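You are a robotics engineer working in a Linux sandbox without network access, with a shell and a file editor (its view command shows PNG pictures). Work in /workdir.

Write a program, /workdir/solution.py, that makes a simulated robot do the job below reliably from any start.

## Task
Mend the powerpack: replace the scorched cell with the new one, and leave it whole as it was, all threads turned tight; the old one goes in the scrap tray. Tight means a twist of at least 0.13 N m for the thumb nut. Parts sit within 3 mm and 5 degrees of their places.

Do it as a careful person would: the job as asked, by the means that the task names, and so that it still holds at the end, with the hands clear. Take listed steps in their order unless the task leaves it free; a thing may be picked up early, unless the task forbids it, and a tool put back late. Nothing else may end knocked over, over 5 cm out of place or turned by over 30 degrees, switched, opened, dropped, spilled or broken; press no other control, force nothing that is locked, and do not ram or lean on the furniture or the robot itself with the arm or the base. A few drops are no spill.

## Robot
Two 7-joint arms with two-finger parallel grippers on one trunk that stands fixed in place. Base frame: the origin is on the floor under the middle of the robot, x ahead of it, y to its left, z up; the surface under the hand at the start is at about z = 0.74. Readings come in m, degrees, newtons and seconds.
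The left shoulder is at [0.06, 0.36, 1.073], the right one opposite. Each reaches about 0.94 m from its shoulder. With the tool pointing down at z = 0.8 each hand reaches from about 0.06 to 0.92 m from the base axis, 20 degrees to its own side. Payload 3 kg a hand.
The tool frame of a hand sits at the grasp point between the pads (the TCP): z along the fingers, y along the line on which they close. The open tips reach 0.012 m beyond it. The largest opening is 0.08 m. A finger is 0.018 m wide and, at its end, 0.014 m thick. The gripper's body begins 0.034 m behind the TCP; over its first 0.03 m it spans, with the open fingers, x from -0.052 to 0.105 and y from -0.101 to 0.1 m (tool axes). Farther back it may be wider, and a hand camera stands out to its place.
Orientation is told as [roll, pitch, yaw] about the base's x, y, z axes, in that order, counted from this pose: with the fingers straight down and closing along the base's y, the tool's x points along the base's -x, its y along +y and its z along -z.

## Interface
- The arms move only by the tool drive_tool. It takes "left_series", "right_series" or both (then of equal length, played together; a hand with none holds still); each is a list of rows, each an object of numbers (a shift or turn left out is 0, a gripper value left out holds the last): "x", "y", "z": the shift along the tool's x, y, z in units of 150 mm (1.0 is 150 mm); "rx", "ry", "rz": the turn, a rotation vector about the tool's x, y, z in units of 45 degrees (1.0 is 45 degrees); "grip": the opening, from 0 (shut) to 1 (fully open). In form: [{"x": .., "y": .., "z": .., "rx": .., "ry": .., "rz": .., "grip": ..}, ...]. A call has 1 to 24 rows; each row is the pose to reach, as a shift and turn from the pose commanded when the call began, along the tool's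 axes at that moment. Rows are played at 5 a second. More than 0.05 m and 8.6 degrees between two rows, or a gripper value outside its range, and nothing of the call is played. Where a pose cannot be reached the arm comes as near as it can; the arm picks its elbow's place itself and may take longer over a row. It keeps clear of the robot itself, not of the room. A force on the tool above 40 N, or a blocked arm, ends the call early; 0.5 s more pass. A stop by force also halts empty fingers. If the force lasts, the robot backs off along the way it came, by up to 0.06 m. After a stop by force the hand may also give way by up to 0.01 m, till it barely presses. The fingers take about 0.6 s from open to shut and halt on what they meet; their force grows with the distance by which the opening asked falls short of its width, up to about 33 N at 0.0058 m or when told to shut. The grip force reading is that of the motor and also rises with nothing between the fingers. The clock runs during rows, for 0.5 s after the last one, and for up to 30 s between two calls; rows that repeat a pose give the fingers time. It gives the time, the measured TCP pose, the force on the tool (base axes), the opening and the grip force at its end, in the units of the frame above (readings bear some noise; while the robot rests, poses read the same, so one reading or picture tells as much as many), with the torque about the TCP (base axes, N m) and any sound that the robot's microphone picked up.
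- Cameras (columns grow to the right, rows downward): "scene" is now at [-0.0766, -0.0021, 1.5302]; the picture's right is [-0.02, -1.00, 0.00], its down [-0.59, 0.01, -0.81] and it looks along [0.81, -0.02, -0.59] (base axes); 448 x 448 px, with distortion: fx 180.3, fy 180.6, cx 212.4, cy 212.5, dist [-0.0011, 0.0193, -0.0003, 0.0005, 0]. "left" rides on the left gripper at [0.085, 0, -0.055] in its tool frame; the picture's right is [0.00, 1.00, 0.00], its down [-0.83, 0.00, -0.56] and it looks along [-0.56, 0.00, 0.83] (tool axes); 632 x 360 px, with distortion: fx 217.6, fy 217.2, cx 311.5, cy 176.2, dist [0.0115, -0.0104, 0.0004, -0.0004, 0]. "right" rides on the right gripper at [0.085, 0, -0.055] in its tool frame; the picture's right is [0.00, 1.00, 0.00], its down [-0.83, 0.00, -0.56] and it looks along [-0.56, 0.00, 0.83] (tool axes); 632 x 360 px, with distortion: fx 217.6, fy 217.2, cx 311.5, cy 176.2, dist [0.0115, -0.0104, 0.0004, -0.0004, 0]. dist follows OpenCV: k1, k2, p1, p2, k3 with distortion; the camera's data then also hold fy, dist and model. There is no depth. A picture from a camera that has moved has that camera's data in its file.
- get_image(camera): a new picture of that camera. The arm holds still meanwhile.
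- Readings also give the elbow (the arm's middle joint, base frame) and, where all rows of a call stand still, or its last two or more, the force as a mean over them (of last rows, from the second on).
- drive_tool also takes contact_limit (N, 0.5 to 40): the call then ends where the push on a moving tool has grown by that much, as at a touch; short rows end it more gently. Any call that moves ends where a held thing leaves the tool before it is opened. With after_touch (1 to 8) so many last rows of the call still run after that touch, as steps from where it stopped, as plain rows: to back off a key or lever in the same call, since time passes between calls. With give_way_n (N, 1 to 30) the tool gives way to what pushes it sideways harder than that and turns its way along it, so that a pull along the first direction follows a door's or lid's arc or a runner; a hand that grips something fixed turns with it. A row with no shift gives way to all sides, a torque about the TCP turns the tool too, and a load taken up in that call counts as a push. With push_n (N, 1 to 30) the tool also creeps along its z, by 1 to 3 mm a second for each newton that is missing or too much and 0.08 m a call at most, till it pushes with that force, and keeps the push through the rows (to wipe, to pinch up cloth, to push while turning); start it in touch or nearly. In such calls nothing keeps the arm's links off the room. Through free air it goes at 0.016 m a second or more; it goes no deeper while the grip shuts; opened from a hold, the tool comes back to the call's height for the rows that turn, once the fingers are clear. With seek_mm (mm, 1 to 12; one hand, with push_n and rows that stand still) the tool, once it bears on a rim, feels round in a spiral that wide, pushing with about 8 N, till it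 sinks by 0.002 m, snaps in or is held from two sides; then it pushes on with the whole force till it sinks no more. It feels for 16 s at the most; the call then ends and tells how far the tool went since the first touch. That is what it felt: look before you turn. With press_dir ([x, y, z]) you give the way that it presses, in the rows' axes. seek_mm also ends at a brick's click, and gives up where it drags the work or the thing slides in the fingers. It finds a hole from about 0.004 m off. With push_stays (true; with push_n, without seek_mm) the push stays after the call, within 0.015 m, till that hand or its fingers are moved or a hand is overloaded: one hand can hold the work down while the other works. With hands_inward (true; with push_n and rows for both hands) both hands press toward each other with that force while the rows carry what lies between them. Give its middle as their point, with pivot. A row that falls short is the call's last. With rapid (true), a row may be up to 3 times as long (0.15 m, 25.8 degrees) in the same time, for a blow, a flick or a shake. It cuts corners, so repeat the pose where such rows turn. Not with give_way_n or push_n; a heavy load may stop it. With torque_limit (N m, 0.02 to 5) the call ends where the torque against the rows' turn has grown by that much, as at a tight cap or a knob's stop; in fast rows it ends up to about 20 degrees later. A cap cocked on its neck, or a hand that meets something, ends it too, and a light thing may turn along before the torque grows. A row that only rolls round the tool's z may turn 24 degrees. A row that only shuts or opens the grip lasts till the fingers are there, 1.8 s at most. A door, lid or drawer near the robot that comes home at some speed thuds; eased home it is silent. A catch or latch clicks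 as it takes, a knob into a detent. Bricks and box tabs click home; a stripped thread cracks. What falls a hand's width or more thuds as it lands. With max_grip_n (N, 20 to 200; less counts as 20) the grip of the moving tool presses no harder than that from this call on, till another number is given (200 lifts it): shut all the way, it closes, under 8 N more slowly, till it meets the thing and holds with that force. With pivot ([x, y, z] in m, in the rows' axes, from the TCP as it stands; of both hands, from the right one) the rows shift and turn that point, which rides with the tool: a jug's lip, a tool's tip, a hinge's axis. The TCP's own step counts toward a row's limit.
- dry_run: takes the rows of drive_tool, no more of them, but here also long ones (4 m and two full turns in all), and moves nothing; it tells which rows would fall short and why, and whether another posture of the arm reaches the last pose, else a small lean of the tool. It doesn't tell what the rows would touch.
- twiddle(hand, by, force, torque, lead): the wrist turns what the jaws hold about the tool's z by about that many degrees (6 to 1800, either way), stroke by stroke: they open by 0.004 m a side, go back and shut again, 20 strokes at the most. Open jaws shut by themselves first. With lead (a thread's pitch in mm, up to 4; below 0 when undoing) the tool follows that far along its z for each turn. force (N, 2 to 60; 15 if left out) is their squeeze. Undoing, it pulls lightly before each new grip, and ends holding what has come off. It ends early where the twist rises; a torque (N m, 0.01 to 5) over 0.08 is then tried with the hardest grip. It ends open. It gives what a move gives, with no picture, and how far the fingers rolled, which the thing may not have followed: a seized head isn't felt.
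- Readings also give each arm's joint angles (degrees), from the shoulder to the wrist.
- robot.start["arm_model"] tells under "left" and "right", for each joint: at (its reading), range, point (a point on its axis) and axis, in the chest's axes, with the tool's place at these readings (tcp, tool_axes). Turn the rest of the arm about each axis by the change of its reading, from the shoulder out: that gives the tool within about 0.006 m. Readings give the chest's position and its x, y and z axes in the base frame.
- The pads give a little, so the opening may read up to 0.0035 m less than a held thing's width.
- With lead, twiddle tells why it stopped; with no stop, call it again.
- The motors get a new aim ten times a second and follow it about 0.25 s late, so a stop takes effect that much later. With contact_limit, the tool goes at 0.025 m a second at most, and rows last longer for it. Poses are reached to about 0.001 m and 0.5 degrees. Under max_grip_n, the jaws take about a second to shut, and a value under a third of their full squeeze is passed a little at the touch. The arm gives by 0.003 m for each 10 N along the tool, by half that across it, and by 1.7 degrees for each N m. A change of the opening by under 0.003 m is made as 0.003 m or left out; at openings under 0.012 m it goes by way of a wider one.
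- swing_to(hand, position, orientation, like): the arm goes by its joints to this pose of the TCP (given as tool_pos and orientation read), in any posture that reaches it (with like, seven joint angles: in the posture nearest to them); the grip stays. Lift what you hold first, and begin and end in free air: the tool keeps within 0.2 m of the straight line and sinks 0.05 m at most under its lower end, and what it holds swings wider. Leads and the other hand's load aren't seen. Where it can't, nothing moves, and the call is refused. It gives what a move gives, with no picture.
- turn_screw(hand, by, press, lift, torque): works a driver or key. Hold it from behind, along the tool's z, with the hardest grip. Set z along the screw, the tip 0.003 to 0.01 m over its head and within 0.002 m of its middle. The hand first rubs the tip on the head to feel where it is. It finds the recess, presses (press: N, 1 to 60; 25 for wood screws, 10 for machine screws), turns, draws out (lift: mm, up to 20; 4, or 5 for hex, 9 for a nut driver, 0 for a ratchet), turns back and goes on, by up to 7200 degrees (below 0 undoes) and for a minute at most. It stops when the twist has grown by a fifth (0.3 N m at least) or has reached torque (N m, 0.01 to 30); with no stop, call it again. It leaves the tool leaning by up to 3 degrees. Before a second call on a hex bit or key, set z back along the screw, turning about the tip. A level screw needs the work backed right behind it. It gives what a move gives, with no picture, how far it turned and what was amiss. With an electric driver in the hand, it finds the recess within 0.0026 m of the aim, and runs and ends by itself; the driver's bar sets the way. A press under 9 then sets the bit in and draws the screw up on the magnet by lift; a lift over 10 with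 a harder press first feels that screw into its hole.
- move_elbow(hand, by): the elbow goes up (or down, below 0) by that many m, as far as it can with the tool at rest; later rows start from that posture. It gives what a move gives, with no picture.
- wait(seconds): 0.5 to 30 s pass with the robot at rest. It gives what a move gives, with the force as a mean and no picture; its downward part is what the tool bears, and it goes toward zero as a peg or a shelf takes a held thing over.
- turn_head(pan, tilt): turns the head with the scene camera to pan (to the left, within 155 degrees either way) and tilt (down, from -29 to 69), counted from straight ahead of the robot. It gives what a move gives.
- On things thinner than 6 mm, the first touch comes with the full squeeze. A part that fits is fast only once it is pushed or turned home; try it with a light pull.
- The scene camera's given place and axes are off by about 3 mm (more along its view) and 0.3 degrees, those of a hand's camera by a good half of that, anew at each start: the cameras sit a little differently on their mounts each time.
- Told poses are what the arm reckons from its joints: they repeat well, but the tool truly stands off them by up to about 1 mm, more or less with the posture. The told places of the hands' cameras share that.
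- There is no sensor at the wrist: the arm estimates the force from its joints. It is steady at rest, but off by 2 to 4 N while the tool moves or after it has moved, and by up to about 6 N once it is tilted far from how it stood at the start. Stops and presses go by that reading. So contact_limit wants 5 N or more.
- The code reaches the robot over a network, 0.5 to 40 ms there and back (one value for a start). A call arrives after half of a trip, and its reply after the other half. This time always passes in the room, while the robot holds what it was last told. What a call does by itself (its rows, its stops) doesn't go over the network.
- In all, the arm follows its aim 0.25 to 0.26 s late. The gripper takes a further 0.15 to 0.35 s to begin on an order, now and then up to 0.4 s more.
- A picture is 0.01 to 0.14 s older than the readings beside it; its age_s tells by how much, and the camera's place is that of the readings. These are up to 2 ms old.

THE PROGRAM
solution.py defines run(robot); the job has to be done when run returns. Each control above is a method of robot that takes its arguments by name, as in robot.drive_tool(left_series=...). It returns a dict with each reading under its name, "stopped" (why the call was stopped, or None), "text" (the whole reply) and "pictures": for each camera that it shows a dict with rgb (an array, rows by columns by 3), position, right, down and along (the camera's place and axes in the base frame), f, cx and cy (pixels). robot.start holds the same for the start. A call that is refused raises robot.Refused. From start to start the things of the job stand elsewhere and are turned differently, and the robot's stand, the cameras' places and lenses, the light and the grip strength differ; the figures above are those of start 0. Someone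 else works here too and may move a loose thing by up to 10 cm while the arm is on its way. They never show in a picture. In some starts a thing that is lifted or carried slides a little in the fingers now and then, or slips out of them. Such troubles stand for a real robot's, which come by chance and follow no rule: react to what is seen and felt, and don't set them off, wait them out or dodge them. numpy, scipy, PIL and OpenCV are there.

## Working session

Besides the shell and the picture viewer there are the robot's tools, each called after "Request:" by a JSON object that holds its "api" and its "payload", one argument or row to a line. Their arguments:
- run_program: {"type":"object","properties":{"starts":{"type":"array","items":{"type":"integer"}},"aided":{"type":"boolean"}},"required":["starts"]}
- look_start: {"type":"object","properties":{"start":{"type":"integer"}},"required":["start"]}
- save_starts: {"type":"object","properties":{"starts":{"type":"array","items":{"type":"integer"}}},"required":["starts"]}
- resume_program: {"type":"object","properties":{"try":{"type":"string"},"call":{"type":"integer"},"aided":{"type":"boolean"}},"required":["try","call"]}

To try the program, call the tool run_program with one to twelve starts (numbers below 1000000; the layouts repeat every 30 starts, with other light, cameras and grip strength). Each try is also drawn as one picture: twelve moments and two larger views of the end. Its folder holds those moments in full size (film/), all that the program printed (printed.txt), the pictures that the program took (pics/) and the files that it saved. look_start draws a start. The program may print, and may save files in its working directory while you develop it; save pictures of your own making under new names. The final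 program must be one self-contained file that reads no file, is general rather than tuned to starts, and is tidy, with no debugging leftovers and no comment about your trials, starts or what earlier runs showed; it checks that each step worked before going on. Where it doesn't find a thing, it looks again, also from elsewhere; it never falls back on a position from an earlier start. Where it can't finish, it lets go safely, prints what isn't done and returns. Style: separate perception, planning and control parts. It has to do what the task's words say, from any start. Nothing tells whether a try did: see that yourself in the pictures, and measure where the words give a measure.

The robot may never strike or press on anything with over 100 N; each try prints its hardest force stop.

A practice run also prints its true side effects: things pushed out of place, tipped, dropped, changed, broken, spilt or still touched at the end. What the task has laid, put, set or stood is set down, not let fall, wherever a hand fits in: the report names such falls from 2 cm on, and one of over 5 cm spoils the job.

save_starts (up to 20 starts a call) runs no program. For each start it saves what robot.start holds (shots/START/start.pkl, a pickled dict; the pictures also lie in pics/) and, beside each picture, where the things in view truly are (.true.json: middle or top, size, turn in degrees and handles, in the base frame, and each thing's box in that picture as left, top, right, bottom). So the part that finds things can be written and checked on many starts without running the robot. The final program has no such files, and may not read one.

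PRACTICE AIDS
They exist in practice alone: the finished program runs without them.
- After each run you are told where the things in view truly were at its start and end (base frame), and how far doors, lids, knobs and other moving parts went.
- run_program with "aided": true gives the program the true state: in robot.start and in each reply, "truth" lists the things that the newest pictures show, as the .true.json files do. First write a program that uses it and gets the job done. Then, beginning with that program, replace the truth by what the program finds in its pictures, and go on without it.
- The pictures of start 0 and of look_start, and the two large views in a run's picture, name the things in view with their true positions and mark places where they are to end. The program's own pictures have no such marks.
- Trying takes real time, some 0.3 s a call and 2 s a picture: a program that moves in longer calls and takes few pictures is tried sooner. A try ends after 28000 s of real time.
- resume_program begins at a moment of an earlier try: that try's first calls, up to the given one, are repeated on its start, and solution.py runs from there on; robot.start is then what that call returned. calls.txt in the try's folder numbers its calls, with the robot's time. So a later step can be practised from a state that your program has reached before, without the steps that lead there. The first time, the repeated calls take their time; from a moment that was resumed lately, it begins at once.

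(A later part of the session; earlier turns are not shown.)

```bash
cd /workdir; ls; ls runs dev v | head -80; cat dev/base.py; cat dev/e9.py
```

```text
dev
mont.py
pics
runs
shots
solution.py
start0
tab.py
v
dev:
base.py
e1.py
e2.py
e3.py
e4.py
e5.py
e6.py
e7.py
e8.py
e9.py

runs:
002_start1
004_start1
005_start1
006_start1
007_start1
008_start1
009_start1
010_start1
011_start1
012_start1
013_start1

v:
a.png
b.png
import numpy as np, cv2, json, pickle, os, sys
np.set_printoptions(suppress=True,linewidth=200)
from scipy.spatial.transform import Rotation as Rot
R0=np.diag([-1.,1.,-1.])
def rpy2R(o): return Rot.from_euler('xyz',o,degrees=True).as_matrix()@R0
def R2rpy(R): return Rot.from_matrix(R@R0).as_euler('xyz',degrees=True)
class Arm:
    def __init__(s,robot,side):
        s.robot=robot; s.side=side; s.read(robot.start); s.cp=s.p.copy(); s.cR=s.R.copy()
    def read(s,r):
        s.last=r; s.p=np.array(r[s.side+'_tool_pos'],float); s.R=rpy2R(r[s.side+'_orientation'])
        s.gap=r[s.side+'_finger_gap']; s.F=np.array(r[s.side+'_force']); s.T=np.array(r[s.side+'_ft_torque'])
        return r
    def row(s,p,R,grip=None):
        d=s.cR.T@(np.asarray(p)-s.cp)/0.15; w=Rot.from_matrix(s.cR.T@R).as_rotvec(degrees=True)/45
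        r=dict(x=float(d[0]),y=float(d[1]),z=float(d[2]),rx=float(w[0]),ry=float(w[1]),rz=float(w[2]))
        if grip is not None: r['grip']=float(grip/0.08)
        return r
    def move(s,p,R=None,grip=None,step=0.035,ang=7.0,hold=1,show=False,**kw):
        p=np.array(p,float); R=s.cR if R is None else R
        w=Rot.from_matrix(s.cR.T@R).as_rotvec(degrees=True)
        n=max(1,int(np.ceil(max(np.linalg.norm(p-s.cp)/step,np.linalg.norm(w)/ang))))
        P=[(s.cp+(p-s.cp)*k/n,s.cR@Rot.from_rotvec(w*k/n,degrees=True).as_matrix()) for k in range(1,n+1)]
        P+=[P[-1]]*hold
        while P:
            Q,P=P[:24],P[24:]
            r=s.read(s.robot.drive_tool(**{s.side+'_series':[s.row(a,b,grip) for a,b in Q]},**kw))
            p0=s.cp; s.cp,s.cR=Q[-1][0].copy(),Q[-1][1].copy()
            if show: print(r['text'])
            if r['stopped']:
                print('STOP',r['stopped'][:100]); u=(s.cp-p0)/max(1e-9,np.linalg.norm(s.cp-p0)); s.cp=p0+u*(u@(s.p-p0)); break
        return r
    def sync(s,p,o):
        r=s.read(s.robot.swing_to(hand=s.side,position=[float(x) for x in p],orientation=[float(x) for x in o],like=list(s.last[s.side+'_joint angles'])))
        s.cp=np.array(p,float); s.cR=rpy2R(o); return r
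    def go(s,p,R=None,tol=0.0003,**kw):
        R=s.cR if R is None else R; p=np.array(p,float)
        s.move(p,R,hold=0,**kw)
        for k in range(4):
            e=np.linalg.norm(s.p-p); ea=np.degrees(Rot.from_matrix(s.R.T@R).magnitude())
            if e<tol and ea<0.3: break
            s.cp=s.p.copy(); s.cR=s.R.copy(); s.move(p,R,hold=0)
        return k
    def grip(s,g,**kw): return s.move(s.cp,grip=g,hold=0,**kw)
    def pic(s):
        r=s.robot.get_image(camera=s.side); s.lastpic=r; return r['pictures'][s.side]
    def st(s,tag=''): print(tag,'t',s.last['t'],'p',s.p,'o',R2rpy(s.R).round(1),'err',((s.p-s.cp)*1000).round(1),'F',s.F,'T',s.T,'gap',s.gap,'gf',s.last[s.side+'_grip_force'],flush=True)
def cam_pose(target,dist,pitch,yaw=0,roll=0):
    R=rpy2R([roll,pitch,yaw]); along=R@np.array([-0.5624,0,0.8269]); c=np.array(target)-along*dist
    return c-R@np.array([0.085,0,-0.055]),R
def truth(r,name):
    t=r['truth']; t=t['things'] if isinstance(t,dict) else t
    return [x for x in t if x['name']==name]
def roll(a,deg,grip=None,step=23.5,hold=1,pre=0,**kw):
    n=int(np.ceil(abs(deg)/step)); g={} if grip is None else dict(grip=grip/0.08)
    rows=[dict(g,rz=0.0)]*pre+[dict(g,rz=-deg*k/n/45) for k in range(1,n+1)]; rows+=[rows[-1]]*hold
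    r=a.read(a.robot.drive_tool(**{a.side+'_series':rows},**kw))
    if r['stopped']: print('STOP',r['stopped']); a.cp=a.p.copy(); a.cR=a.R.copy()
    else: a.cR=a.cR@Rot.from_rotvec([0,0,-deg],degrees=True).as_matrix()
    return r
def tr(r,*names):
    print('   ',[(n[:9],x.get('centre'),x['yaw'],x.get('tilt')) for n in names for x in truth(r,n)])
def extra(r):
    print('   ',[l for l in r['text'].split('\n') if not l.startswith(('left_','right_','chest','head','t:'))])
def run(robot):
    a=Arm(robot,'right')
    a.cp=np.array([0.563,-0.108,0.8435]); a.cR=rpy2R([0,0,90])
    a.move(a.cp+[0,0,0.0015],grip=0.03); roll(a,90); tot=0
    for s in range(4):
        a.grip(0); a.move(a.cp+[0,0,-0.005],step=0.002); a.st('press')
        for k in range(18):
            r=roll(a,-10,hold=0); tot+=10; y=R2rpy(a.R)[2]
            print('tot %d yaw %.1f Tz %.2f Fz %.1f z %.4f'%(tot,y,a.T[2],a.F[2],a.p[2]),[(x['yaw'],x['centre'][2],x['tilt']) for x in truth(r,'thumb nut')+truth(r,'contact lid')],[l for l in r['text'].split('\n') if not l.startswith(('left_','right','chest','head','t:'))])
        a.move(a.cp+[0,0,0.005],step=0.002); a.grip(0.03); a.st('open'); roll(a,180); a.pic(); tr(a.lastpic,'thumb nut','contact lid')
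```

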